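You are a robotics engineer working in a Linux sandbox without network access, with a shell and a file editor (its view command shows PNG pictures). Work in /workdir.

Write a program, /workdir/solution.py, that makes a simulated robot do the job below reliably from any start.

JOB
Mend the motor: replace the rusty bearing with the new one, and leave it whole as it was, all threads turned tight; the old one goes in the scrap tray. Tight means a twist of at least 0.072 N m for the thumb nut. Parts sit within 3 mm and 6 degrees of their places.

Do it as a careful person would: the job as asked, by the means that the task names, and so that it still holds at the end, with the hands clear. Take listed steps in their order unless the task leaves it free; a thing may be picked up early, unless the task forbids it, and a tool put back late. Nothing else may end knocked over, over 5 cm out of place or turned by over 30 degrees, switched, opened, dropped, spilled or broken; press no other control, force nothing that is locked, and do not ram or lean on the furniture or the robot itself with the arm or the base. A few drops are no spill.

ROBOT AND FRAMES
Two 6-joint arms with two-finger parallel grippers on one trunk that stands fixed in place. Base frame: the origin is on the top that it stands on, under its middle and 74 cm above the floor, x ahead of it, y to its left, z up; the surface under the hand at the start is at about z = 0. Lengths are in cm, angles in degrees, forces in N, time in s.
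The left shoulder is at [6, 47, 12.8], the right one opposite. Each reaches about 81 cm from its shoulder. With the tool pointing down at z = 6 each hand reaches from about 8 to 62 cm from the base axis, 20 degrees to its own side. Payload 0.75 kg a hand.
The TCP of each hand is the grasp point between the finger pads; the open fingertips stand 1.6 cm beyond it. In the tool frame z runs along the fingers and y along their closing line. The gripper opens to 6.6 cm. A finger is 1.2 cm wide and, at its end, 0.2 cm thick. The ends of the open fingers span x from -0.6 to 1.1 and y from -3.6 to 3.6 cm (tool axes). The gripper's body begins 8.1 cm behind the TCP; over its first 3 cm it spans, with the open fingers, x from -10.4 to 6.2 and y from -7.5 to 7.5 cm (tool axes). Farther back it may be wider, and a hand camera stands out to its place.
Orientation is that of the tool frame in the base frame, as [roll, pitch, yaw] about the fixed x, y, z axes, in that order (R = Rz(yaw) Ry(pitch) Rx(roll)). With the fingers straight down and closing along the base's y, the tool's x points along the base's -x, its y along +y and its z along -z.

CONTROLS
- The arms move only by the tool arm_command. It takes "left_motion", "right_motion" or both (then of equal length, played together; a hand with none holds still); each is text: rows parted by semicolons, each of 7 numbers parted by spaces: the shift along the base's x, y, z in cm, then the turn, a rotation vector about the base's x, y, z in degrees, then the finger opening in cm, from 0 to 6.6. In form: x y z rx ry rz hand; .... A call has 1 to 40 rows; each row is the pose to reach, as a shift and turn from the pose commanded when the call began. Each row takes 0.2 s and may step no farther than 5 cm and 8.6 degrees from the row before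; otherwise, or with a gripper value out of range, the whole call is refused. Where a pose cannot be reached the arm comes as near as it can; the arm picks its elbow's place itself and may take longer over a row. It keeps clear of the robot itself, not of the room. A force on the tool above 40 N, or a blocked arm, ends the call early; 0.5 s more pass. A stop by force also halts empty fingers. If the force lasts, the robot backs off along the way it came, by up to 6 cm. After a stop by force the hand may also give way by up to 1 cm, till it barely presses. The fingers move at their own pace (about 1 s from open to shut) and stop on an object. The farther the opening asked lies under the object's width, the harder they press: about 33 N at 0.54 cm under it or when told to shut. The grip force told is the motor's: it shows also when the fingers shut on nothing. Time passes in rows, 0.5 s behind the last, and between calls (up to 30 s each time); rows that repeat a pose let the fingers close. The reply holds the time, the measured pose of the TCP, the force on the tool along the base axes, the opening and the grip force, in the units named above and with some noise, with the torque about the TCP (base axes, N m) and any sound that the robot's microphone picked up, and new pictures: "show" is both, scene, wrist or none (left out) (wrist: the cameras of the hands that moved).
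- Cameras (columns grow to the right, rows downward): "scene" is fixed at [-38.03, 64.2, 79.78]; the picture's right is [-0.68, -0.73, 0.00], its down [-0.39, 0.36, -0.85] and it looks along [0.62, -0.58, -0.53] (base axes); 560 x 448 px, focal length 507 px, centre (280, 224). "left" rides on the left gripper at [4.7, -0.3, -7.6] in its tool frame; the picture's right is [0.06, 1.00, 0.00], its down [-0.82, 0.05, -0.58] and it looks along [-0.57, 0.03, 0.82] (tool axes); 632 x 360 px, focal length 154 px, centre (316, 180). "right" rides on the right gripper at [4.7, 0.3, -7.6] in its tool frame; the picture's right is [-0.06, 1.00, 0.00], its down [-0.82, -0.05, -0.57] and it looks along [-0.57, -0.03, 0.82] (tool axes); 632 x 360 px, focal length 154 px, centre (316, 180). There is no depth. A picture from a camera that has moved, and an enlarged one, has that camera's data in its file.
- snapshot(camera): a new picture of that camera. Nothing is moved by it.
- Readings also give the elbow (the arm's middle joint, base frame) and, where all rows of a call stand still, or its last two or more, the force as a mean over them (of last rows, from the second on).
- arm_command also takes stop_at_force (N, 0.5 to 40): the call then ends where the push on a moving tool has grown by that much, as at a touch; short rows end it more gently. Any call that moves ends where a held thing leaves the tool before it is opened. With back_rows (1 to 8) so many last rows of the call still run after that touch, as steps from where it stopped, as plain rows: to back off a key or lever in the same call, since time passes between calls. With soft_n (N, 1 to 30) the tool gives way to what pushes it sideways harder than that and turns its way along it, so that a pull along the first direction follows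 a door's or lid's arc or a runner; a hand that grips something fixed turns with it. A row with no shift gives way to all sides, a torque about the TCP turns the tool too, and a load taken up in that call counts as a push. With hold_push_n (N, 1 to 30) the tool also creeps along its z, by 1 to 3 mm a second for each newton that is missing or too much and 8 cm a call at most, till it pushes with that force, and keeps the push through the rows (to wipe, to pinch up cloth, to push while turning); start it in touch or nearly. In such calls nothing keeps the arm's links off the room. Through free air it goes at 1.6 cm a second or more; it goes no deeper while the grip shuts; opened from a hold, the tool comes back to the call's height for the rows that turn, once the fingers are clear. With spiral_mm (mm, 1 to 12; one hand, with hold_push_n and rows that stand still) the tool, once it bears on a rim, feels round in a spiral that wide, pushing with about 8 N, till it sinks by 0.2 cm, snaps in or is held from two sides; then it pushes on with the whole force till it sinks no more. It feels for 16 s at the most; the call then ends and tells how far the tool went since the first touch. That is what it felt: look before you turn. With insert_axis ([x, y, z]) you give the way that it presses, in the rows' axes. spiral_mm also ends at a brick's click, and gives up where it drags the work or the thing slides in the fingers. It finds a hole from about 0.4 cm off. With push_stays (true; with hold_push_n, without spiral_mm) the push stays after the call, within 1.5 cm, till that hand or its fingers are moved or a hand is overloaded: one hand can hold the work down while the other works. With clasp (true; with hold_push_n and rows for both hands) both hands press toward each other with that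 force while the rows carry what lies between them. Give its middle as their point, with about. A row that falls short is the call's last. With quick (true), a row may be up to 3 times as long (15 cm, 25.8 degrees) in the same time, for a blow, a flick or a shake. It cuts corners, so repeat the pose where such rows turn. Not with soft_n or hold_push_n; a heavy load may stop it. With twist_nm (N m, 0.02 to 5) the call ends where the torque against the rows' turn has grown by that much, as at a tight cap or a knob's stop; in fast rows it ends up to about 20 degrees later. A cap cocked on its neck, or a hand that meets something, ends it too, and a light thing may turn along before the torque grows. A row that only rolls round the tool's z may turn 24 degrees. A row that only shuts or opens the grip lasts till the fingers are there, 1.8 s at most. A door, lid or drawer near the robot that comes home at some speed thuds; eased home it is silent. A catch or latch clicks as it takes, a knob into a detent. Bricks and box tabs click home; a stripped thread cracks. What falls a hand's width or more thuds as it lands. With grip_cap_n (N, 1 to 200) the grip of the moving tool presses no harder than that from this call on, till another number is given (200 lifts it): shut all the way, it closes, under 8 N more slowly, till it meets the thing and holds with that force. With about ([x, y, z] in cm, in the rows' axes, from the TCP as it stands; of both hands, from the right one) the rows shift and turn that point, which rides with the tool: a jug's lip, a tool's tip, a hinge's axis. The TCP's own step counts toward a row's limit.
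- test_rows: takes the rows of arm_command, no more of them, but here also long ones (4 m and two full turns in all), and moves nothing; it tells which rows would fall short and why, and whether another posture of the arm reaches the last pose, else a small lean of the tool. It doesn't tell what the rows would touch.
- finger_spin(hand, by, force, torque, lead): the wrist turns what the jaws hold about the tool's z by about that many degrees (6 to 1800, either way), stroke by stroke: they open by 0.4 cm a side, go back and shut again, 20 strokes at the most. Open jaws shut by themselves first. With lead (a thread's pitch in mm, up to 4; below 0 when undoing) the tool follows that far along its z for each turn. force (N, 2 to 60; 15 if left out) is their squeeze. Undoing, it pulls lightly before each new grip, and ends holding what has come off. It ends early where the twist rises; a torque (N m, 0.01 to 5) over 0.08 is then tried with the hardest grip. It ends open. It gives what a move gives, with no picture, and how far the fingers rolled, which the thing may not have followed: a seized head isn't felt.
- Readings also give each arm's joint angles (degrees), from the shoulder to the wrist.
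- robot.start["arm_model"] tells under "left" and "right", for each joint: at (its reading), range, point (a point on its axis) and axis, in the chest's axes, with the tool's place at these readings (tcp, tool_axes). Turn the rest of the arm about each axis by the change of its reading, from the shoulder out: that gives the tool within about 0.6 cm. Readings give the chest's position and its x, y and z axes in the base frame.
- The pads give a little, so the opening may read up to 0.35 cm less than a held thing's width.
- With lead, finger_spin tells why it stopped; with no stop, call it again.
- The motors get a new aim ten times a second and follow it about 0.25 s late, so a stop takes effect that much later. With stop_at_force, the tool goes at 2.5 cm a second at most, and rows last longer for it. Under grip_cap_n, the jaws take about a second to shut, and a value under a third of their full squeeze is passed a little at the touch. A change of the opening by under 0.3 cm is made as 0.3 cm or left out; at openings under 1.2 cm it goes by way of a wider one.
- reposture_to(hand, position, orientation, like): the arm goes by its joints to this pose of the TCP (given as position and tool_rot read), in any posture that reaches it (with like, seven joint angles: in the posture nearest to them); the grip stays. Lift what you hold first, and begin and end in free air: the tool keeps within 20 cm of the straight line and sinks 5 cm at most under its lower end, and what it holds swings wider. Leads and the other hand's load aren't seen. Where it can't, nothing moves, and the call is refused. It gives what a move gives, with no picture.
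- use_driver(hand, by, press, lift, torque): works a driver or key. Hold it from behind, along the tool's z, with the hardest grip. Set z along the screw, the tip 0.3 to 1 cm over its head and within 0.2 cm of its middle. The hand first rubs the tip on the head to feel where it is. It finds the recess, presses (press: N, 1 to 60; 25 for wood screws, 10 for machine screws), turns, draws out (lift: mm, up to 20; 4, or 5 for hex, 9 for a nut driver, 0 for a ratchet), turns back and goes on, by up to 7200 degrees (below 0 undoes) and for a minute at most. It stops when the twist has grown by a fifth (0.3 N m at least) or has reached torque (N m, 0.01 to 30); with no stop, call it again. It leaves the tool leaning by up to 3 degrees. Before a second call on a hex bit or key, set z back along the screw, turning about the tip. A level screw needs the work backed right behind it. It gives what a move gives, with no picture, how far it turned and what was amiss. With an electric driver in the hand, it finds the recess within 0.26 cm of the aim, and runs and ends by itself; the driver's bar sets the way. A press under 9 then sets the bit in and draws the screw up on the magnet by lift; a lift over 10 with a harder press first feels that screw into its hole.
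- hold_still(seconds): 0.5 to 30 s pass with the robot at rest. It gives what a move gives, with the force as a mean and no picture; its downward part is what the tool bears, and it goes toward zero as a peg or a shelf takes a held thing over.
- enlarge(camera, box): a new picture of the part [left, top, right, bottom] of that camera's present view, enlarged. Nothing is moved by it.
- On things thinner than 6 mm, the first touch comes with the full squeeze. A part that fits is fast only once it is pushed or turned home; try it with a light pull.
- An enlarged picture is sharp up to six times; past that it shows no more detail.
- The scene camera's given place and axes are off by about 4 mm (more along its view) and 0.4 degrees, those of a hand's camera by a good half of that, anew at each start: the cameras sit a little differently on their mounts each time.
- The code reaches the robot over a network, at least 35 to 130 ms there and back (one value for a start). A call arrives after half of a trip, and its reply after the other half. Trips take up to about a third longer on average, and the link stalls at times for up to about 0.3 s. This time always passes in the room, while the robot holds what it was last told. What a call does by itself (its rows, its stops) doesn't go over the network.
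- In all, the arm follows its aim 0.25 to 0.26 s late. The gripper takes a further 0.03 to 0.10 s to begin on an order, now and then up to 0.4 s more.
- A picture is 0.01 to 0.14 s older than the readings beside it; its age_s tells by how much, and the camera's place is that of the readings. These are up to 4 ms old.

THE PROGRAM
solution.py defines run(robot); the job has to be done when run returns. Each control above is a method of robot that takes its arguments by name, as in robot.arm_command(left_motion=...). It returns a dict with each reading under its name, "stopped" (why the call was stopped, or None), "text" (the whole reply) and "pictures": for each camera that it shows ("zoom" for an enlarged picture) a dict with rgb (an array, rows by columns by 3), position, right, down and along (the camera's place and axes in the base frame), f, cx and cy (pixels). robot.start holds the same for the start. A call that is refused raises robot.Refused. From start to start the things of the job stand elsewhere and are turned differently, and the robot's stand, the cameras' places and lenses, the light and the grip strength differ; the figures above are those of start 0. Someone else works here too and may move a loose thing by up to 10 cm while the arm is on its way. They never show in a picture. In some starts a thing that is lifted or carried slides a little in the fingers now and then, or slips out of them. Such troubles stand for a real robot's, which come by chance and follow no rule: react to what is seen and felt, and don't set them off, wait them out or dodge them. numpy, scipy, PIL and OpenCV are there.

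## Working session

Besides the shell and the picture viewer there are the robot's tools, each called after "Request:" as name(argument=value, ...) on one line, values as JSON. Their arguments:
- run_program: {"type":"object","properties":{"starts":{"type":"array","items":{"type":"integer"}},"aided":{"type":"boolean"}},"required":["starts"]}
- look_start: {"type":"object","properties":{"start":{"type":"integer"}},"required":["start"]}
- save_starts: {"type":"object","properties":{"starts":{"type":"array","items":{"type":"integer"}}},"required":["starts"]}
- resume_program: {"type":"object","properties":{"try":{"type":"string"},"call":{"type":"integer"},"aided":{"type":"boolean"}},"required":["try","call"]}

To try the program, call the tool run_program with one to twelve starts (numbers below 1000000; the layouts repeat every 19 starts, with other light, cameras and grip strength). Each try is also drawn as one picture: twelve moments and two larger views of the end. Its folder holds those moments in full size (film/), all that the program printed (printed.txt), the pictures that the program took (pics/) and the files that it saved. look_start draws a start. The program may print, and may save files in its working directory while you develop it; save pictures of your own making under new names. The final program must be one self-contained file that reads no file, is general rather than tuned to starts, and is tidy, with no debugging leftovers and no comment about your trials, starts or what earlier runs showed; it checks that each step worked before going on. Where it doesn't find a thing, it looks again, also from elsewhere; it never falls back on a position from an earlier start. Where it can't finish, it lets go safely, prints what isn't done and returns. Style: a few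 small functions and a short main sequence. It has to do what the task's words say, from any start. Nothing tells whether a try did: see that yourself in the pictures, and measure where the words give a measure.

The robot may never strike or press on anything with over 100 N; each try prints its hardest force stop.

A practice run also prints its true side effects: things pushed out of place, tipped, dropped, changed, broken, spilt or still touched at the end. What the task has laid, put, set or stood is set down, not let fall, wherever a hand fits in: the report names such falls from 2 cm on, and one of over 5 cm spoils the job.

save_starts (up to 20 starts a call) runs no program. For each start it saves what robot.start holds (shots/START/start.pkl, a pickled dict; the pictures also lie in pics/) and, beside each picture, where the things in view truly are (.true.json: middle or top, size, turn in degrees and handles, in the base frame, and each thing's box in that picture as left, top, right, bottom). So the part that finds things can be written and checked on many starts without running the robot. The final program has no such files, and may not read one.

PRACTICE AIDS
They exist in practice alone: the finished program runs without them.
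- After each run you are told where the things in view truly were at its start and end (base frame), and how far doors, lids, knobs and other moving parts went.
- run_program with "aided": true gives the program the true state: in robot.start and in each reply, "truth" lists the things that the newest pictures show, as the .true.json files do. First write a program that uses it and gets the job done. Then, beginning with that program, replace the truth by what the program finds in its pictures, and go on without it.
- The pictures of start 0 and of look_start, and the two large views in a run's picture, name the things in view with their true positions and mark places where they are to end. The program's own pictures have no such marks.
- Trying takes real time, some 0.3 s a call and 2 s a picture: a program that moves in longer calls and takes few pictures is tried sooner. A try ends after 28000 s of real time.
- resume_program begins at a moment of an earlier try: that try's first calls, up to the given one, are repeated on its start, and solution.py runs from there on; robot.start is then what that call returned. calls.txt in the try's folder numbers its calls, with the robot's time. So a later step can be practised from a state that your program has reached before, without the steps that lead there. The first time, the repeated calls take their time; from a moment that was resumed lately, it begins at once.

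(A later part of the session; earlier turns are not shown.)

```bash
cd /workdir; sed -n 1,480p solution.py
```

```text
"""Replaces the rusty bearing of the motor and puts the motor together again.

Lengths are in cm, angles in degrees, forces in N. The parts are found by fitting their outlines to the
pictures of the hand cameras; the same fit, on the whole motor, calibrates the arms.
"""
from contextlib import suppress
from itertools import product

import cv2
import numpy as np
from scipy.ndimage import distance_transform_edt, map_coordinates
from scipy.optimize import least_squares
from scipy.spatial.transform import Rotation

X, Y, Z = np.eye(3)
norm = np.linalg.norm


class Trouble(Exception):
    """A step did not work."""


# ---------------------------------------------------------------- geometry

def rotation(vector):
    return Rotation.from_rotvec(vector, degrees=True).as_matrix()


def rotvec(R):
    return Rotation.from_matrix(R).as_rotvec(degrees=True)


def unit(v):
    return v / norm(v, axis=-1, keepdims=True)


def heading(v):
    return np.degrees(np.arctan2(v[1], v[0]))


def circle(radius, z, count):
    a = np.linspace(0, 2 * np.pi, count, endpoint=False)
    return np.c_[radius * np.cos(a), radius * np.sin(a), np.full(count, z)]


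def pointing_down(yaw, lean=0):
    """The tool with its camera looking along yaw and its fingers leaning that way."""
    return rotation(yaw * Z) @ rotation((180 - lean) * Y)


class Pose:
    def __init__(self, p=(0, 0, 0), R=np.eye(3)):
        self.p, self.R = np.array(p, float), R

    def __call__(self, points):
        return np.asarray(points) @ self.R.T + self.p

    def __matmul__(self, other):
        return Pose(self(other.p), self.R @ other.R)

    def inverse(self):
        return Pose(-self.p @ self.R, self.R.T)

    def moved(self, shift=0, turn=(0, 0, 0)):
        return Pose(self.p + shift, rotation(turn) @ self.R)

    def tilt(self):
        return np.degrees(np.arccos(np.clip(self.R[2, 2], -1, 1)))

    def upright(self, z=None):
        return Pose([*self.p[:2], self.p[2] if z is None else z], rotation(heading(self.R[:, 0]) * Z))


# ---------------------------------------------------------------- vision

class Shape:
    """The look of a thing, with its origin at the middle of its foot.

    rounds: cylinders (radius, bottom, top); boxes: (x from, x to, half width, bottom, top, turn about z);
    rings: further circles (x, y, radius, height); lines: further edges (from, to);
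    bulk: cylinders (x, y, radius, bottom, top) that hide edges but show none;
    paint: circles (colour, radius, height) on which that colour shows; afar: the same, if it differs, from far off;
    symmetry: its period about z, 0 if round.
    """

    def __init__(self, rounds=(), boxes=(), rings=(), lines=(), bulk=(), paint=(), afar=(), symmetry=0):
        self.rounds, self.boxes, self.paint, self.symmetry = rounds, boxes, list(paint), symmetry
        self.rings = [*rings, *[(0, 0, r, z) for r, *ends in rounds for z in ends]]
        self.solids = [*bulk, *[(0, 0, *each) for each in rounds]]
        self.lines = [np.array(each, float) for each in lines]
        for x0, x1, y, *ends, turn in boxes:
            for z in ends:
                corners = np.array([(x0, -y, z), (x1, -y, z), (x1, y, z), (x0, y, z)]) @ rotation(turn * Z).T
                self.lines += [corners[[k - 1, k]] for k in range(4)]
        self.rims = np.vstack([*self.lines, *[circle(r, z, 12) + (x, y, 0) for x, y, r, z in self.rings]])
        self.radius, self.height = norm(self.rims[:, :2], axis=1).max(), self.rims[:, 2].max()
        self.afar = [*(afar or paint), ('table', self.radius + 1.5, 0)]

    def outline(self, eye, gap):
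        """Points on the edges that show from the eye, and the edges' directions there."""
        points, tangents, lines = [], [], list(self.lines)
        for x, y, r, z in self.rings:
            ring = circle(1, 0, max(12, int(2 * np.pi * r / gap)))
            points.append(r * ring + (x, y, z))
            tangents.append(np.cross(Z, ring))
        for r, bottom, top in self.rounds:
            if norm(eye[:2]) > 1.3 * r:
                for side in (-1, 1):
                    flank = r * rotation((heading(eye) + side * np.degrees(np.arccos(r / norm(eye[:2])))) * Z) @ X
                    lines.append([flank + bottom * Z, flank + top * Z])
        for a, b in lines:
            count = max(1, int(norm(b - a) / gap))
            points.append(a + (b - a) * (np.arange(count)[:, None] + .5) / count)
            tangents.append(np.tile(unit(b - a), (count, 1)))
        points, tangents = np.vstack(points), np.vstack(tangents)
        seen = ~self.hides(points, eye)
        return points[seen], tangents[seen]

    def hides(self, points, eye):
        ray, hidden, skin = eye - points + 1e-9, np.zeros(len(points), bool), .01
        for x, y, r, bottom, top in self.solids:
            span = np.sort(np.clip(([bottom + skin, top - skin] - points[:, 2:]) / ray[:, 2:], 0, 1))
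            flat = points[:, :2] - (x, y)
            nearest = np.clip(-(flat * ray[:, :2]).sum(1) / (ray[:, :2] ** 2).sum(1), *span.T)
            hidden |= (span[:, 0] < span[:, 1]) & (norm(flat + nearest[:, None] * ray[:, :2], axis=1) < r - skin)
        for x0, x1, y, bottom, top, turn in self.boxes:
            R = rotation(turn * Z)
            walls = np.array([[(x0 + skin, skin - y, bottom + skin)], [(x1 - skin, y - skin, top - skin)]])
            enter, leave = np.sort((walls - points @ R) / (ray @ R), axis=0)
            hidden |= np.maximum(enter.max(1), 0) < np.minimum(leave.min(1), 1)
        return hidden


def colour_masks(rgb):
    hue, sat, val = cv2.cvtColor(cv2.blur(rgb, (2, 2)).astype(np.float32) / 255, cv2.COLOR_RGB2HSV).transpose(2, 0, 1)
    table = (hue > 68) & (hue < 165) & (sat > .12) & (val > .2)
    if table.any():
        table &= (sat > .6 * np.median(sat[table])) & (val > .5 * np.median(val[table]))
    masks = dict(table=table, thing=~table, red=((hue > 335) | (hue < 22)) & (sat > .3),
                 gold=(hue > 26) & (hue < 60) & (sat > .55), pale=(sat < .42) & (val > .25) & ~table,
                 dark=(sat < .45) & (val < .55) & ~table)
    return {name: mask.astype(np.float32) for name, mask in masks.items()}


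def camera_pose(picture):
    return Pose(picture['position'], np.array([picture['right'], picture['down'], picture['along']]).T)


class View:
    """A picture taken from a known pose; hulls are point sets whose convex hulls block the sight."""

    def __init__(self, picture, camera, hulls=()):
        self.rgb, self.camera, self.f = picture['rgb'], camera, picture['f']
        self.centre = np.array([picture['cx'], picture['cy']]) - .5
        self.colours = colour_masks(self.rgb)
        self.image = cv2.GaussianBlur(16 * np.sqrt(self.rgb.astype(np.float32) + 6), (0, 0), .8)
        self.free = self.outside(hulls)
        gx, gy = cv2.Sobel(self.image, -1, 1, 0) / 8, cv2.Sobel(self.image, -1, 0, 1) / 8
        directions = np.dstack([(gx * gx - gy * gy).sum(2), 2 * (gx * gy).sum(2)])
        self.grain = cv2.GaussianBlur(directions * (self.free / ((gx * gx + gy * gy).sum(2) + 12))[..., None], (0, 0), 2)

    def project(self, points):
        local = (points - self.camera.p) @ self.camera.R
        return self.centre + self.f * local[..., :2] / np.maximum(local[..., 2:], .1)

    def outside(self, hulls):
        covered = np.zeros(self.rgb.shape[:2], np.uint8)
        for hull in hulls:
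            cv2.fillConvexPoly(covered, cv2.convexHull(self.project(hull).astype(np.int32)), 1)
        return 1 - cv2.dilate(covered, np.ones((7, 7), np.uint8)).astype(np.float32)

    def pixel_size(self, point):
        return max((point - self.camera.p) @ self.camera.R[:, 2], 1) / self.f

    def deeper(self, pose, depth):
        """The pose, shifted along the line of sight."""
        return pose.moved(depth * unit(pose.p - self.camera.p))

    def edges(self, shape, pose, pixels_apart):
        """Outline points of the shape, their pixels and the outline's normals in the picture."""
        points, tangents = shape.outline(pose.inverse()(self.camera.p), pixels_apart * self.pixel_size(pose.p))
        pixels = self.project(pose(points))
        along = self.project(pose(points + 1e-3 * tangents)) - pixels
        keep = norm(along, axis=1) > .4 * np.median(norm(along, axis=1))
        return points[keep], pixels[keep], unit(along[keep])[:, ::-1] * (1, -1)

    def painted(self, paint, pose, shifts=np.zeros((1, 3))):
        """For each shift of the pose, how well the least fitting circle of paint shows its colour."""
        shares = [np.ones(len(shifts))]
        for colour, radius, z in paint:
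            pixels = self.project(pose(circle(radius, z, 12)) + shifts[:, None])
            free = sample(self.free, pixels)
            shares.append((sample(self.colours[colour], pixels) * free).sum(1) / np.maximum(free.sum(1), 3))
        return np.min(shares, axis=0)


def merit(found):
    return found[1]


def sample(image, pixels):
    rows = np.array_split(pixels.astype(np.float32), len(pixels) // 30000 + 1)
    return np.concatenate([cv2.remap(image, part[..., 0], part[..., 1], cv2.INTER_LINEAR) for part in rows])


def search(view, shape, start, span, turns=(0,), avoid=()):
    """Slides the shape level by up to span; gives the pose that fits the picture best, and its score."""
    step = max(2.5 * view.pixel_size(start.p), span / 150)
    ticks = np.arange(-(span // step), span // step + 1) * step
    grid = np.stack(np.meshgrid(ticks, ticks, [0]), -1).reshape(-1, 3)
    grid = grid[norm(grid, axis=1) <= span]
    for place in avoid:
        grid = grid[norm((start.p + grid - place)[:, :2], axis=1) > shape.radius + .7]
    colour, best = view.painted(shape.afar if span > 10 else shape.paint, start, grid), (start, 0)
    likely = np.argsort(-colour, kind='stable')[:4000]
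    for turn in turns:
        trial = start.moved(turn=turn * Z)
        points, _, n = view.edges(shape, trial.moved(grid[likely[0]] if span > 10 else 0), 8)
        grain = sample(view.grain, view.project(trial(points) + grid[likely, None]))
        score = (grain * np.c_[n[:, 0] ** 2 - n[:, 1] ** 2, 2 * n[:, 0] * n[:, 1]]).sum(2).mean(1)
        score *= .2 + .8 * colour[likely]
        best = max(best, (trial.moved(grid[likely[score.argmax()]]), score.max()), key=merit)
    return best


def nearest_edges(view, pixels, normals, reach):
    """Along each normal: the distance to the likeliest edge, its weight, and whether the sight is free."""
    steps = np.arange(-reach - 1, reach + 1.1, .5)
    line = pixels[:, None] + normals[:, None] * steps[:, None]
    profile = sum(sample(view.image, line + k * normals[:, None, ::-1] * (1, -1)) for k in (-1.2, 0, 1.2)) / 3
    slope, steps = norm(profile[:, 2:] - profile[:, :-2], axis=2), steps[2:-2]
    a, b, c = slope[:, :-2], slope[:, 1:-1], slope[:, 2:]
    peak = (b >= a) & (b > c)
    pick = np.arange(len(pixels)), (np.sqrt(b) * peak * np.exp(-(steps / reach) ** 2)).argmax(1)
    distance = steps[pick[1]] + np.clip(.25 * (a - c)[pick] / np.minimum((a - 2 * b + c)[pick], -1e-6), -.5, .5)
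    free = sample(view.free, line[:, [0, -1]]).min(1) > .99
    return distance, free * peak[pick] * np.clip(b[pick] / 8, 0, 1) ** 2, free


def refine(view, shape, pose, slack, reaches=(8, 6, 4, 3, 2, 2)):
    """Pulls the outline onto the picture's edges; slack is how freely it shifts along and turns about each axis.

    Gives the pose and the share of the outline that lies on edges.
    """
    def posed(x):
        return pose.moved(x[:3], x[3:])

    x, prior = np.zeros(6), np.diag(1 / np.square(slack))
    for reach in reaches:
        points, pixels, normals = view.edges(shape, posed(x), 4)
        distance, weight, free = nearest_edges(view, pixels, normals, reach)
        J = np.stack([((view.project(posed(x + d)(points)) - pixels) * normals).sum(1) / 1e-3
                      for d in 1e-3 * np.eye(6)], 1)
        change = np.zeros(6)
        for _ in range(6):
            w = weight / (1 + (3 * (distance - J @ change) / reach) ** 2) ** 2 / 4
            change = np.linalg.solve(J.T @ (J * w[:, None]) + prior, J.T @ (w * distance) - prior @ x)
        x = x + change
    fitting = (abs(distance - J @ change) < 1) & (weight > .1)
    return posed(x), fitting.sum() / max(free.sum(), .4 * len(points))


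# ---------------------------------------------------------------- what things look like

THIRDS = (0, 120, 240)
STUD_CIRCLE = 5.4
SHAFT_TOP = 17.0
COWL_SEAT = 9.22
NUT_SEAT = 11.6
TRAY_FLOOR = .4
GRILLE = 8.58

COWL = Shape([(6.68, 0, GRILLE), (1.5, GRILLE, 10.08)], rings=[(0, 0, 5.94, GRILLE)],
             paint=[('dark', 6.3, GRILLE)])
PLATE = Shape(boxes=[(-8.57, 8.57, 8.57, 0, .76, 0)], bulk=[(0, 0, 6.68, .7, COWL_SEAT + GRILLE)])
TERMINAL_BOX = Shape(boxes=[(-9.4, -6, 3.3, 0, 8.4, 0)])
MOTOR = Shape([(r, COWL_SEAT + bottom, COWL_SEAT + top) for r, bottom, top in COWL.rounds], PLATE.boxes,
              [(x, y, r, COWL_SEAT + z) for x, y, r, z in COWL.rings[:-4]], bulk=[(0, 0, 6.3, .7, COWL_SEAT)],
              paint=[('dark', 6.3, COWL_SEAT + GRILLE), ('thing', 7, .76)], symmetry=90)
COLLAR = Shape([(1.0, .05, 1.2)], rings=[(0, 0, .43, 1.2)], paint=[('red', .72, 1.2)])
FAN = Shape([(5.2, 0, .2), (1.094, .2, 2.19)], [(2.4, 5.1, .088, .2, 1.17, a) for a in range(0, 360, 45)],
            [(0, 0, .425, 2.19)], paint=[('pale', 4, .2)], symmetry=45)
NUT = Shape([(.825, .61, 1.82), (.57, 0, .61)], rings=[(0, 0, .284, z) for z in (0, 1.82)], paint=[('gold', .55, 1.4)])
SHIELD = Shape([(4.65, .45, 1), (2.12, 1, 2.89)],
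               [(*box, a) for box in ((4.5, 6.11, .61, .45, 1), (2.1, 4.3, .1, 1, 1.15)) for a in THIRDS],
               [(0, 0, .68, 2.89), (0, 0, 3.825, 1), *[(x, y, .3, z) for x, y, z in circle(STUD_CIRCLE, 1, 3)]],
               paint=[('pale', 3.4, 1)], symmetry=120)
RACES = dict(rounds=[(1.6, .06, 1.6)], rings=[(0, 0, r, 1.6) for r in (.615, .896, 1.305)], bulk=[(0, 0, .45, 1.6, 5.6)])
NEW_BEARING = Shape(**RACES, paint=[('red', 1.1, 1.6)])
OLD_BEARING = Shape(**RACES, paint=[('dark', 1.1, 1.6)], afar=[('thing', 1.1, 1.6)])
TRAY = Shape(boxes=[(-6.5, 6.5, 5, 0, 2.8, 0)], paint=[('gold', 3.5, 2.8)], symmetry=180)
TRUNK, MAST = Shape([(4.5, 0, 12.5)]), Shape(boxes=[(-14, 1.5, 2, 0, 30, 0)])


def studs(turn):
    return circle(STUD_CIRCLE, 0, 3) @ rotation(turn * Z).T


def fingertips(width):
    lines = []
    for side in (-1, 1):
        near, far, outer, up_far, up_near = np.array([
            (.89, 0, 1.64), (-.115, 0, 1.64), (.89, .155, 1.64), (-.39, 0, 0), (1.11, .55, .6)]) + width / 2 * Y
        lines += [np.array(ends) * (1, side, 1) for ends in ((near, far), (far, up_far), (near, outer), (outer, up_near))]
    return Shape(lines=lines)


def finger_hull(width, side):
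    sections = (1.7, (-.15, .92), .2), (-4, (-1.2, 2.3), 2.4), (-6.5, (-2, 2.5), 4)
    return np.array([(x, side * (width / 2 + y), z) for z, xs, thick in sections for x in xs for y in (0, thick)])


# ---------------------------------------------------------------- the arms

UPPER_ARM, FOREARM, HAND = np.array([5.955, 0, 30]), 30, 19.97
STIFFNESS = np.array([43, 265, 227, 10.4, 37, 10.4])    # of the joints, in N m per radian
REACH, UTMOST = 57.5, 59.3                              # how far the wrist goes from the shoulder: with ease, at most
WIDE = 6.6
PAD, TIP_CORNER = np.array([.33, 0, 1.05]), np.array([.89, 0, 1.64])
HAND_BODY = np.array([*product((-2.4, 0, 2.4), np.linspace(-7.5, 7.5, 7), [-8.1]),    # rail
                      *product((4, 6.2), (-1, 1), [-7.3]),                            # camera
                      *product((-5, -7.7, -10.4), (-2.2, 0, 2.2), [-10]),             # housing
                      *product((-3.3, 3.3), (-3.3, 3.3), (-15, -20))])                # wrist


class Arm:
    """One arm. Its joints are soft and have play, so it is commanded in joint steps that allow for both."""

    def __init__(self, robot, side):
        self.robot, self.side, start = robot, side, robot.start
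        self.shoulder = np.round(np.add(start['chest position'], start['arm_model'][side]['point'][1]), 1)
        self.inward = -np.sign(self.shoulder[1])
        self.lens = start['pictures'][side]
        self.offsets = np.zeros(6)    # the true joint angles less their readings
        self.opening, self.load = WIDE, None
        self.read(start)
        self.given_mount = self.mount = self.forward(self.q).inverse() @ camera_pose(self.lens)
        self.resync()

    # ---- kinematics

    def forward(self, q):
        upper = rotation(q[0] * Z) @ rotation(q[1] * Y)
        fore = upper @ rotation((q[2] - 90) * Y)
        hand = fore @ Rotation.from_euler('XYX', q[3:], degrees=True).as_matrix()
        return Pose(self.shoulder + upper @ UPPER_ARM + FOREARM * fore[:, 0] + HAND * hand[:, 0], hand @ rotation(90 * Y))

    def inverse(self, pose):
        wrist, upper = pose(-HAND * Z) - self.shoulder, norm(UPPER_ARM)
        bend = np.arccos(np.clip((wrist @ wrist - upper ** 2 - FOREARM ** 2) / (2 * upper * FOREARM), -1, 1))
        rise = np.arctan2(norm(wrist[:2]), wrist[2]) - np.arctan2(FOREARM * np.sin(bend), upper + FOREARM * np.cos(bend))
        crook = np.arctan2(UPPER_ARM[0], UPPER_ARM[2])
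        q = heading(wrist), np.degrees(rise - crook), np.degrees(bend + crook)
        hand = (rotation(q[0] * Z) @ rotation((q[1] + q[2] - 90) * Y)).T @ pose.R @ rotation(-90 * Y)
        return np.r_[q, Rotation.from_matrix(hand).as_euler('XYX', degrees=True)]

    def jacobian(self):
        """How the TCP shifts, in cm, for a degree of each joint."""
        return np.array([self.forward(self.q + d).p - self.forward(self.q).p for d in 1e-3 * np.eye(6)]).T / 1e-3

    @property
    def pose(self):
        return self.forward(self.q + self.offsets)

    def radius(self, point):
        return norm((point - self.shoulder)[:2])

    def bearing(self, point):
        return heading(point - self.shoulder)

    def polar(self, radius, bearing, z):
        return self.shoulder * (1, 1, 0) + rotation(bearing * Z) @ (radius, 0, z)

    def comfortable(self, pose, reach=REACH):
        """Whether the pose is in reach with the wrist bent down and the elbow not leaning out to where the wall is."""
        q = self.inverse(pose)
        elbow_out = -self.inward * UPPER_ARM[2] * np.sin(np.radians(q[:2])).prod()
        return norm(pose(-HAND * Z) - self.shoulder) <= reach and elbow_out < 5 and q[4] > 12 and abs(q[3]) < 115

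    def eased(self, pose, reach):
        """The pose, leaned by as little as makes it comfortable."""
        across = unit(np.cross(Z, pose.p - self.shoulder))
        for lean in sorted(range(-50, 51), key=abs):
            if self.comfortable(pose.moved(turn=lean * across), reach):
                return pose.moved(turn=lean * across)
        raise Trouble('a place is out of reach')

    # ---- commands

    def read(self, reply):
        self.reply, self.width = reply, reply[self.side + '_width']
        self.q = np.delete(reply[self.side + '_joint angles'], 2) * (self.inward, 1, 1, self.inward, 1, self.inward)
        self.q += np.linalg.pinv(self.jacobian()) @ (reply[self.side + '_position'] - self.forward(self.q).p)

    def resync(self):
        """Makes the commanded pose a known one: the present reading."""
        self.read(self.robot.hold_still(seconds=.5))
        self.command, self.slack = self.q, np.array([0, 1, 1, 0, 0, 0])
        position, orientation, like = (list(self.reply[self.side + key]) for key in ('_position', '_tool_rot', '_joint angles'))
        try:
            self.read(self.robot.reposture_to(hand=self.side, position=position, orientation=orientation, like=like))
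        except self.robot.Refused:
            pass

    def lead(self, q, slack):
        """How far the command stands from joints at q that have taken up their play (slack: -1 to 1 for each)."""
        radius = self.radius(self.forward(q).p)
        sag = np.array([0, .35 + .014 * radius, .35, 0, 0, 0])
        return slack * np.array([.1, .13 + .014 * radius, .17, .08, .1, .15]) - sag

    def send(self, commands, may_stop=False, **options):
        """Plays joint commands as rows; gives the reply."""
        for first in range(0, len(commands), 40):
            chunk, origin = commands[first:first + 40], self.forward(self.command)
            rows = [(*(pose.p - origin.p), *rotvec(pose.R @ origin.R.T), self.opening) for pose in map(self.forward, chunk)]
            motion = ';'.join(' '.join(f'{value:.3f}' for value in row) for row in rows)
            reply = self.robot.arm_command(**{self.side + '_motion': motion}, **options)
            self.command = chunk[-1]
            self.read(reply)
            if reply['stopped'] or 'hold_push_n' in options:
                self.resync()
            if reply['stopped']:
                if may_stop:
                    break
                raise Trouble(reply['stopped'])
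        return reply

    def steps(self, a, b, shift=3, turn=5):
        """Joint angles from a (left out) to b, no more than shift and turn apart at the tool."""
        start, end = self.forward(a), self.forward(b)
        count = int(max(norm(end.p - start.p) / shift, norm(rotvec(end.R @ start.R.T)) / turn, abs(b[5] - a[5]) / 24) + .999)
        return list(np.linspace(a, b, max(count, 1) + 1)[1:])

    def follow(self, path):
        """Takes the joints along a path of readings."""
        q, commands = self.q, [self.command]
        for target in path:
            slack = np.clip(self.slack + (target - q) / .03, -1, 1)
            command = commands[-1] + target - q + self.lead(target, slack) - self.lead(q, self.slack)
            commands += self.steps(commands[-1], command, 4.5, 8)
            q, self.slack = target, slack
        self.send(commands[1:])

    def line(self, target, step=3, reach=UTMOST):
        """Moves the tool to the target: straight on short ways, round the shoulder on long ones."""
        start = self.pose
        ends = np.array([(self.radius(end.p), self.bearing(end.p), end.p[2], self.inverse(end)[5]) for end in (start, target)])
        leans = [rotation(-bearing * Z) @ end.R @ rotation(-roll * Z) for end, (_, bearing, _, roll) in zip((start, target), ends)]
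        turn, path = rotvec(leans[1] @ leans[0].T), []
        count = int(max(norm(target.p - start.p) / step, norm(turn) / 5, np.ptp(ends[:, [1, 3]], axis=0).sum() / 7)) + 1
        for share in np.linspace(0, 1, count + 1)[1:]:
            radius, bearing, z, roll = ends[0] + share * (ends[1] - ends[0])
            R = rotation(bearing * Z) @ rotation(share * turn) @ leans[0] @ rotation(roll * Z)
            path.append(self.inverse(self.eased(Pose(self.polar(radius, bearing, z), R), reach)) - self.offsets)
        self.follow(path)

    def go(self, target, within=.06):
        """Moves to a near pose and settles on it by the joints that have least friction."""
        if norm(target.p - self.pose.p) > .6 or norm(rotvec(target.R @ self.pose.R.T)) > 1.5:
            self.line(target, step=1.5)
        for _ in range(9):
            error, touching = target.p - self.pose.p, self.reply[self.side + '_contact_force'][2] > 12
            if norm(error) > 2 or touching and error[2] < -.6:
                raise Trouble('the hand met something')
            if touching and error[2] < .2:
                target, error[2] = target.moved((.2 - error[2]) * Z), .2
            joints = [0, 4] if abs(error[2]) < within + .08 else [0, 4, 2]
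            if len(joints) == 2 and norm(error[:2]) < within:
                return
            J = self.jacobian()[:len(joints), joints]
            turns = J.T @ np.linalg.solve(J @ J.T + .002 * np.eye(len(joints)), error[:len(joints)])
            turns[norm(J, axis=0) * abs(turns) < within / 2] = 0
            self.follow([self.q + .85 * turns @ np.eye(6)[joints]])

    def travel(self, target, level):
        """Goes up until the TCP is at level, across, and down to the target."""
        start = self.pose
        if norm((target.p - start.p)[:2]) > 3 or norm(rotvec(target.R @ start.R.T)) > 25:
            ends = [Pose([*pose.p[:2], max(level, pose.p[2])], pose.R) for pose in (start, target)]
            way = [ends[0]]
```

```bash
cd /workdir; sed -n 480,900p solution.py
```

```text
            way = [ends[0]]
            if abs(self.bearing(start.p) - self.bearing(target.p)) > 15:
                radius = min(self.radius(start.p), self.radius(target.p), 33 + HAND * norm(target.R[:2, 2]))
                way += [Pose(self.polar(radius, self.bearing(end.p), end.p[2]), end.R) for end in ends]
            for pose in [*way, ends[1]]:
                if norm(pose.p - self.pose.p) > 1.5 or norm(rotvec(pose.R @ self.pose.R.T)) > 25:
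                    self.line(pose, reach=REACH)
        self.line(target, reach=REACH)

    def strain(self, target, force):
        """Commands the target and, on top, what bends the joints' springs by that upward force."""
        q, bend = self.inverse(target) - self.offsets, np.degrees(np.degrees(self.jacobian()[2]) / 100 * force / STIFFNESS)
        self.slack = np.sign(bend) * (0, 1, 1, 0, 1, 0)
        return self.send(self.steps(self.command, q + bend + self.lead(q, self.slack), .5, 1.5), may_stop=force < 0)

    def relax(self):
        """Takes all strain off the joints, where they stand."""
        self.slack = np.zeros(6)
        self.send(self.steps(self.command, self.q + self.lead(self.q, self.slack), 1, 2))

    def roll(self, angle, pace=24, **options):
        """Turns the last joint alone to that reading, by pace degrees a row."""
        self.send(self.steps(self.command, np.r_[self.command[:5], angle], turn=pace), **options)

    def fingers(self, opening):
        self.opening = opening
        self.send([self.command])

    def push_down(self, force, seek=False):
        """Lowers the tool until it pushes with the force; with seek it feels for a hole on the way."""
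        options = dict(spiral_mm=4) if seek else {}
        self.send([self.command] * (3 if seek else 12), may_stop=True, hold_push_n=force, insert_axis=[0, 0, -1], **options)

    # ---- the hand's camera

    def view(self, points=None):
        """A new picture, enlarged about the points if any are given."""
        if points is None:
            picture = self.robot.snapshot(camera=self.side)['pictures'][self.side]
        else:
            local, size = (self.pose @ self.mount).inverse()(points), np.array(self.lens['rgb'].shape[1::-1])
            pixels = (self.lens['cx'], self.lens['cy']) + self.lens['f'] * local[:, :2] / np.maximum(local[:, 2:], 1)
            low, high = np.clip(pixels.min(0), 0, size), np.clip(pixels.max(0), 0, size)
            half = size * max(1 / 6, *((high - low) / size)) / 2
            middle = np.clip((low + high) / 2, half, size - half)
            box = [int(round(value)) for value in (*(middle - half), *(middle + half))]
            picture = self.robot.enlarge(camera=self.side, box=box)['pictures']['zoom']
        self.q = self.inverse(camera_pose(picture) @ self.given_mount.inverse())
        return View(picture, self.pose @ self.mount, [self.pose(finger_hull(self.width, side)) for side in (-1, 1)])

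    def view_of(self, shape, pose, margin):
        return self.view(pose(np.vstack([circle(shape.radius + margin, z, 12) for z in (0, shape.height)])))

    def calibrate_mount(self):
        """Finds where the camera sits on the hand from the look of the fingertips; tells whether it did."""
        tips = fingertips(self.width)
        view = self.view(self.pose(np.vstack(tips.lines) * (1, 1.25, 1)))
        view = View(dict(rgb=view.rgb, f=view.f, cx=view.centre[0] + .5, cy=view.centre[1] + .5), self.given_mount)
        pose, _ = max((search(view, tips, view.deeper(Pose(), depth), .9) for depth in np.arange(-.8, .81, .1)), key=merit)
        pose, share = refine(view, tips, pose, (.3, .3, .3, .2, .2, .2))
        if share > .7:
            self.mount = pose.inverse() @ self.given_mount
        return share > .7


# ---------------------------------------------------------------- the bench

LEVEL = 22.5    # the height of the TCP at which empty fingers pass over the whole motor
MOTOR_KEYS = np.vstack([circle(10, 0, 4), circle(6.7, COWL_SEAT + GRILLE, 4)])


def fit_motor(view, guess, most_turn):
    """The pose of the closed motor in a picture whose camera may be some degrees off, and how well it fits."""
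    height, best = COWL_SEAT + GRILLE, (guess, 0)
    for tilt, depth in product([np.zeros(3), *circle(6, 0, 6)], (0, -1, 1, -2, 2, -3, 3)):
        tilted = Pose(guess(height * Z), guess.R).moved(turn=tilt) @ Pose(-GRILLE * Z)
        top = search(view, COWL, view.deeper(tilted, depth), 6.5)[0](GRILLE * Z)
        plate, _ = search(view, PLATE, Pose(top - height * Z, guess.R), 3, turns=range(-most_turn, most_turn + 1, 3))
        up = unit(top - plate.p)
        rough = Pose(top - height * up, plate.R).moved(turn=np.degrees(np.cross(Z, up)))
        best = max(best, refine(view, MOTOR, rough, (2, 2, 2, 5, 5, 5)), key=merit)
        if best[1] > .8:
            break
    return best


def solve_calibration(arms, sights, guess):
    """Sets the arms' joint offsets to agree with the sights (arm, readings, motor in the camera's frame).

    Gives the motor's pose and each sight's remaining error.
    """
    def motor(x):
        return guess.moved((*x[:2], 0), x[2] * Z)

    def errors(x):
        offsets = dict(zip(arms, x[3:].reshape(-1, 6)))
        return np.array([unit((arm.forward(q + offsets[arm]) @ arm.mount).inverse()(motor(x)(MOTOR_KEYS))) - unit(seen(MOTOR_KEYS))
                         for arm, q, seen in sights]).reshape(len(sights), -1) / .002

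    spread = np.r_[3, 3, 6, np.tile([1, 1, 1.5, 2.5, 2.5, 2.5], len(arms))]
    x = least_squares(lambda x: np.r_[x / spread, errors(x).ravel()], np.zeros(len(spread)), loss='soft_l1').x
    for arm, offsets in zip(arms, x[3:].reshape(-1, 6)):
        arm.offsets = offsets
    return motor(x), np.sqrt(np.mean(errors(x) ** 2, axis=1))


class Bench:
    """The two arms, the motor's place, and a map of how high things may stand on the table."""

    CELL = .5
    CELLS = np.stack(np.meshgrid(np.arange(-30, 75, CELL), np.arange(-65, 65, CELL), [0], indexing='ij'), -1)[:, :, 0]

    def __init__(self, robot):
        self.robot, self.arms = robot, [Arm(robot, side) for side in ('left', 'right')]
        self.active, self.motor, self.views, self.heights, self.things = self.arms[0], None, [], None, {}

    def add(self, *things):
        self.things.update({thing.name: thing for thing in things})
        self.heights = self.cleared_of(things)

    def rest(self):
        """Takes the active arm out of the way."""
        arm = self.active
        home = Pose(arm.polar(30, 10 * arm.inward, 31), pointing_down(10 * arm.inward))
        if norm(home.p - arm.pose.p) > 5:
            arm.travel(home, LEVEL + 6)

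    def use(self, arm):
        """Makes the arm the active one; a stop of the other may have changed its commanded pose."""
        if arm is not self.active:
            self.rest()
            self.active = arm
            arm.resync()
        return arm

    def scene_view(self):
        picture = self.robot.snapshot(camera='scene')['pictures']['scene']
        return View(picture, camera_pose(picture))

    def overview(self, arm, bearing, radius=33):
        """Looks down from high up, in a direction from the shoulder that counts towards the middle of the table."""
        bearing *= arm.inward
        self.use(arm).travel(Pose(arm.polar(radius, bearing, 31), pointing_down(bearing)), 31)
        return arm.view()

    def survey(self):
        """Looks over the whole table and maps where it is bare."""
        self.views = [self.overview(arm, bearing) for arm in self.arms for bearing in (100, 55, 10)] + [self.scene_view()]
        self.heights = np.full(self.CELLS.shape[:2], 30.)
        for view in self.views:
            bare = cv2.erode(view.colours['table'] * view.free, np.ones((3, 3)))
            for z in range(0, 30, 2):
                seen = sample(bare, view.project(self.CELLS + z * Z)) > .99
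                self.heights[seen] = np.minimum(self.heights[seen], z)
        self.heights = self.cleared_of(self.things.values())

    def distances(self, point):
        return norm((self.CELLS - point)[..., :2], axis=2)

    def footprint(self, shape, pose):
        cells, local = self.distances(pose.p) < shape.radius + 2, pose.inverse()
        cells[cells] = shape.hides(local(self.CELLS[cells] - 2 * Z), local(pose.p + 1000 * Z))
        return cells

    def cleared_of(self, things):
        """The map without those of the things that are on the table."""
        heights, beside_motor = self.heights.copy(), self.distances(self.motor.p) > 10
        for thing in things:
            if not thing.on_motor():
                heights[beside_motor & (self.distances(thing.pose.p) < thing.shape.radius + 2)] = 0
        return heights

    def relief(self, *without):
        """The map with the motor as it is now and the known things drawn in at their last places, but for some."""
        heights, around = self.cleared_of(without), self.distances(self.motor.p)
        heights = np.select([around < 1, around < 6.4, around < 12.5], [SHAFT_TOP, 13.5, np.minimum(heights, COWL_SEAT)], heights)
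        others = [(thing.shape, thing.pose) for thing in self.things.values() if thing not in without]
        for shape, pose in [(TRUNK, Pose()), (MAST, Pose()), (PLATE, self.motor), (TERMINAL_BOX, self.motor), *others]:
            heights = np.maximum(heights, (pose.p[2] + shape.height) * self.footprint(shape, pose))
        return heights

    def feeler(self, heights, opening):
        """A function that tells how far the points of a hand in some pose stay outside all that stands on the map."""
        free, corner, size = np.arange(.5, 32) > heights[..., None], self.CELLS[0, 0] + Z / 2, (self.CELL, self.CELL, 1)
        field = distance_transform_edt(free, size) - distance_transform_edt(~free, size)
        hand = np.vstack([HAND_BODY, finger_hull(opening, -1), finger_hull(opening, 1)])
        return lambda tool: map_coordinates(field, ((tool(hand) - corner) / size).T, order=1, mode='nearest')

    def nearest(self, *poses):
        """The arm that best reaches all the poses."""
        return min(self.arms, key=lambda arm: max(arm.radius(pose.p) for pose in poses))

    def parking_cells(self, arm, leeway=0):
        """Where the arm can set things down and, with no leeway, still get them if they are moved."""
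        radii = self.distances(arm.shoulder)
        return (radii > 25 - leeway) & (radii < 47 + leeway) & (self.CELLS[..., :2] > (-5, -44)).all(2)

    def roomiest(self):
        """Of the arms that reach the motor about equally well, the one with more room to park its parts."""
        least = min(arm.radius(self.motor.p) for arm in self.arms)
        room = self.CELL * distance_transform_edt(self.heights == 0) > 8
        return max((arm for arm in self.arms if arm.radius(self.motor.p) < least + 4),
                   key=lambda arm: (room & self.parking_cells(arm)).sum())

    def candidates(self, shape, turns=(0,)):
        """Poses on the table that look like the shape in the overviews, the likeliest first."""
        found = [search(view, shape, Pose((20, 0, 0)), 55, turns) for view in self.views]
        poses = []
        for pose, _ in sorted(found, key=lambda one: -sum(s for other, s in found if norm(other.p - one[0].p) < 4) - one[1]):
            if pose.p[0] > -14 and all(norm(pose.p - other.p) > 4 for other in poses):
                poses.append(pose)
        return poses

    def calibrate(self):
        """Finds the motor and, from how it looks to the hands, the errors of their cameras and joints."""
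        for arm in reversed(self.arms):
            if not any(self.overview(arm, bearing) and arm.calibrate_mount() for bearing in (25, 50, 75)):
                raise Trouble('the fingertips were not seen')
        self.views = [self.overview(arm, bearing) for arm in self.arms for bearing in (55, 10)] + [self.scene_view()]
        for guess in self.candidates(MOTOR, turns=range(-45, 45, 10)):
            self.motor, sights = guess, []
            if all(self.sight_motor(arm, sights) for arm in self.arms):
                return
        raise Trouble('the motor was not found')

    def sight_motor(self, arm, sights):
        """Adds sights of the motor from several postures; tells whether enough of them fit together."""
        radius, bearing, wanted = arm.radius(self.motor.p), arm.bearing(self.motor.p), len(sights) + 4
        for back, swing, z, yaw, lean in ((12, 0, 32, 0, 0), (9, -12, 31, 45, 0), (9, 12, 31, -45, 0), (4, 0, 25, 0, 15),
                                          (14, -8, 30, 20, 0), (14, 8, 30, -20, 0), (7, 0, 29, 0, 10)):
            place = arm.polar(min(radius - back, 52 - back + lean / 3), bearing + swing, z)
            self.use(arm).line(Pose(place, pointing_down(bearing + swing + yaw, lean)), reach=REACH)
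            view = arm.view(self.motor(np.vstack([circle(15, 0, 12), circle(9.5, 19, 12)])))
            seen, share = fit_motor(view, self.motor, 12 if sights else 45)
            if share > .72:
                sights.append((arm, arm.q, view.camera.inverse() @ seen))
                self.motor, errors = solve_calibration(self.arms, sights, self.motor)
                if len(sights) > 2 and errors.max() > 3:
                    del sights[errors.argmax()]
                    self.motor, _ = solve_calibration(self.arms, sights, self.motor)
            if len(sights) == wanted:
                break
        return len(sights) >= wanted - 1


# ---------------------------------------------------------------- finding and holding things

class Thing:
    """Something on the bench, and the pose in which it was seen last."""

    def __init__(self, name, shape, pose):
        self.name, self.shape, self.pose = name, shape, pose

    def on_motor(self):
        return self.pose.p[2] > 5

    def turns(self, step, most=180):
        """The turns about its axis that make it look different."""
        count = min(self.shape.symmetry // 2, most) // step
        return step * np.arange(-count, count + 1)

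    def mislaid(self):
        """The poses in which it may be if it did not come to rest as it should."""
        return []


class Part(Thing):
    """A part of the motor.

    width: where the fingers take it; tips: how high above its foot they then end; gates: heights of its foot at which
    it is centred on its way down; proud: how far above its seat it may stay until it is pressed or turned home;
    pressing: for a push fit, the opening with which the fingertips press it home.
    """
    pad, reach, leeway = PAD, REACH, .18

    def __init__(self, name, shape, seat, arm, width, tips, gates, proud=.55, pressing=None, pose=None):
        super().__init__(name, shape, pose or seat)
        self.seat, self.arm, self.width, self.opening, self.tips = seat, arm, width, width + 1.3, tips
        self.gates, self.proud, self.pressing = gates, proud, pressing
        self.seats_seen, self.blocked = {}, []
        self.grip = self.plan_grip()    # the tool's pose in the part's frame

    def plan_grip(self, least_lean=0):
        """The most upright grip with which the arm can lift the part off its seat."""
        for lean in range(least_lean, 40):
            R = pointing_down(self.arm.bearing(self.seat.p), lean)
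            tool = Pose(self.seat.p - (*(R @ self.pad)[:2], (R @ TIP_CORNER)[2] - self.tips), R)
            if self.arm.comfortable(tool.moved(self.lift() * Z), self.reach):
                return self.seat.inverse() @ tool
        raise Trouble(f'the {self.name} is out of reach')

    def lift(self):
        return self.gates[0] + .7 - self.seat.p[2]

    def target(self):
        """Its seat, as its arm saw it."""
        return self.seats_seen.get(self.arm, self.seat)

    def level(self):
        """The height of the TCP at which it passes over the motor."""
        return max(LEVEL, SHAFT_TOP + 2 + self.grip.p[2])

    def lying(self):
        return self.pose.tilt() > 45

    def tool(self, rise=0):
        """The pose of the tool that grips it where it is."""
        return ((self.pose if self.lying() else self.pose.upright()) @ self.grip).moved(rise * Z)

    def hover(self):
        return self.tool(self.shape.height - self.tips + 2)

    def mislaid(self):
        """On the motor it may sit too high or askew."""
        tilts = [np.zeros(3), *circle(5, 0, 6), *circle(11, 0, 8)]
        poses = [self.pose, *[self.target().moved(rise * Z) for rise in (0, .7, 1.4, 2.1)]]
        return [pose.moved(turn=tilt) for pose in poses for tilt in tilts] if self.on_motor() else []


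class Nut(Part):
    """It is held on the axis of the last joint, with the fingers as upright as the arm can have them."""
    pad, reach, leeway = PAD * Z, UTMOST, .33
    HEAD = Pose(1.2 * Z)
    unwound = 0

    def lift(self):
        return .5

    def mislaid(self):
        """It may also lie on its side."""
        middle = self.pose(self.HEAD.p) + (.825 - 1.2) * Z * (not self.lying())
        toppled = [Pose(middle, rotation(turn * Z) @ rotation(90 * Y)) @ self.HEAD.inverse() for turn in range(0, 360, 15)]
        return super().mislaid() + toppled

    def side_grips(self):
        """Options for best_grip as it lies; the first, which slant towards its foot, let it be stood up at once."""
        yaw, head = heading(self.pose.R[:, 2]), self.pose(self.HEAD.p)
        pose = Pose(head, rotation(yaw * Z) @ rotation(90 * Y)) @ self.HEAD.inverse()
        ways = [(0, -35), (0, -28), (0, -22), (0, 0), (180, 0), (0, 20), (180, -20), *product((90, -90), (0, 12, 24))]
        tools = [Pose(head, pointing_down(yaw + turn, lean)) @ Pose((-.25, 0, -1.3)) for turn, lean in ways]
        return [(pose, pose.inverse() @ tool, 10 * k + 200 * (k > 2)) for k, tool in enumerate(tools)]


def fit(view, shape, starts, span, turns):
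    """The pose near one of the starts that fits the picture best, and how well: 0 to 1."""
    best = starts[0], 0
    for pose, _ in sorted((search(view, shape, start, span, turns) for start in starts), key=merit)[:-16:-1]:
        spin = 2 if shape.symmetry else 5 if pose.tilt() > 45 else .01
        pose, share = refine(view, shape, pose, (.5, .5, .5, 1.5, 1.5, spin), reaches=(12, 8, 6, 4, 3, 2, 2))
        if share > best[1] + .03 and view.painted(shape.paint, pose)[0] > .4:
            best = pose, share
        if best[1] > .78:
            break
    return best


def look(arm, thing, span, turns=(0,), others=()):
    """Looks for the thing within span of its last pose, or else of the others; tells whether it was seen."""
    view = arm.view_of(thing.shape, thing.pose, span + .5)
    pose, share = fit(view, thing.shape, [view.deeper(thing.pose, depth) for depth in (0, -.3, .3, -.7, .7)], span, turns)
    if others and share < .75:
        other, other_share = fit(view, thing.shape, others, span, turns)
        if other_share > share + .05:
            pose, share = other, other_share
    seen = share > (.6 if span > 1 else .5) and pose.p[2] > -1.5
    if seen:
        thing.pose = pose
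    return seen


def oversee(bench, point):
    """Brings a hand's camera over a point, at a height that is clear of everything; gives that arm."""
    arm = bench.use(next((arm for arm in bench.arms if arm.load), bench.nearest(Pose(point))))
    bearing, height = arm.inward * np.clip(arm.inward * arm.bearing(point), 0, 105), LEVEL + 5
    radius = np.clip(arm.radius(point), 32, np.interp(abs(bearing), (70, 95), (43, 33)))
    lean = np.clip(np.degrees(np.arctan2(arm.radius(point) - radius, height)), -10, 25)
    arm.opening = arm.opening if arm.load else WIDE
    arm.travel(Pose(arm.polar(radius, bearing, height), pointing_down(bearing, lean)), LEVEL)
    return arm


def rough_places(bench, thing):
    """Poses that look like the thing from afar, each with how far off it may be: near its last place, then anywhere."""
    last, tried, colour = thing.pose.upright(0), [], thing.shape.afar[0][0]
    others = [other.pose(other.shape.rims) for other in bench.things.values() if other is not thing]
    view = oversee(bench, last.p).view()
    view.colours[colour] *= view.outside(others)
    for _ in range(2):
        pose, _ = search(view, thing.shape, last, 15, thing.turns(8), tried)
        tried.append(pose.p)
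        yield pose, 2.5
    yield last, 9
    bench.survey()
    for view in bench.views:
        view.colours[colour] *= view.outside(others)
    yield from product(bench.candidates(thing.shape, thing.turns(8))[:4], [2.5])


def guesses(bench, thing):
    """Sets the thing's pose to where it may be: its last place, then others where it shows from above."""
    last = thing.pose
    yield
    thing.pose = last
    for place, span in rough_places(bench, thing):
        arm, thing.pose = oversee(bench, place.p), place
        if look(arm, thing, span, thing.turns(4), thing.mislaid()):
            yield
        thing.pose = last


def best_grip(bench, part, options, *without):
    """Of the options (pose of the part, grip, drawback), the pose and grip that are in reach and leave most room."""
    arm, feel, best = part.arm, bench.feeler(bench.relief(part, *without), part.opening), None
    for pose, grip, drawback in options:
        tool = pose @ grip
        roll = abs(arm.inverse(tool)[5])
        failures = sum(norm(rotvec(tool.R @ R.T)) < 25 for R in part.blocked)
        cost = 8 * np.sum(np.maximum(2 - feel(tool), 0) ** 4) + drawback + max(roll, 45) / 5 + 300 * failures
        if roll < 165 and arm.comfortable(tool) and feel(tool.moved(3 * Z)).min() > .5 and (not best or cost < best[0]):
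            best = cost, pose, grip
    if not best:
```

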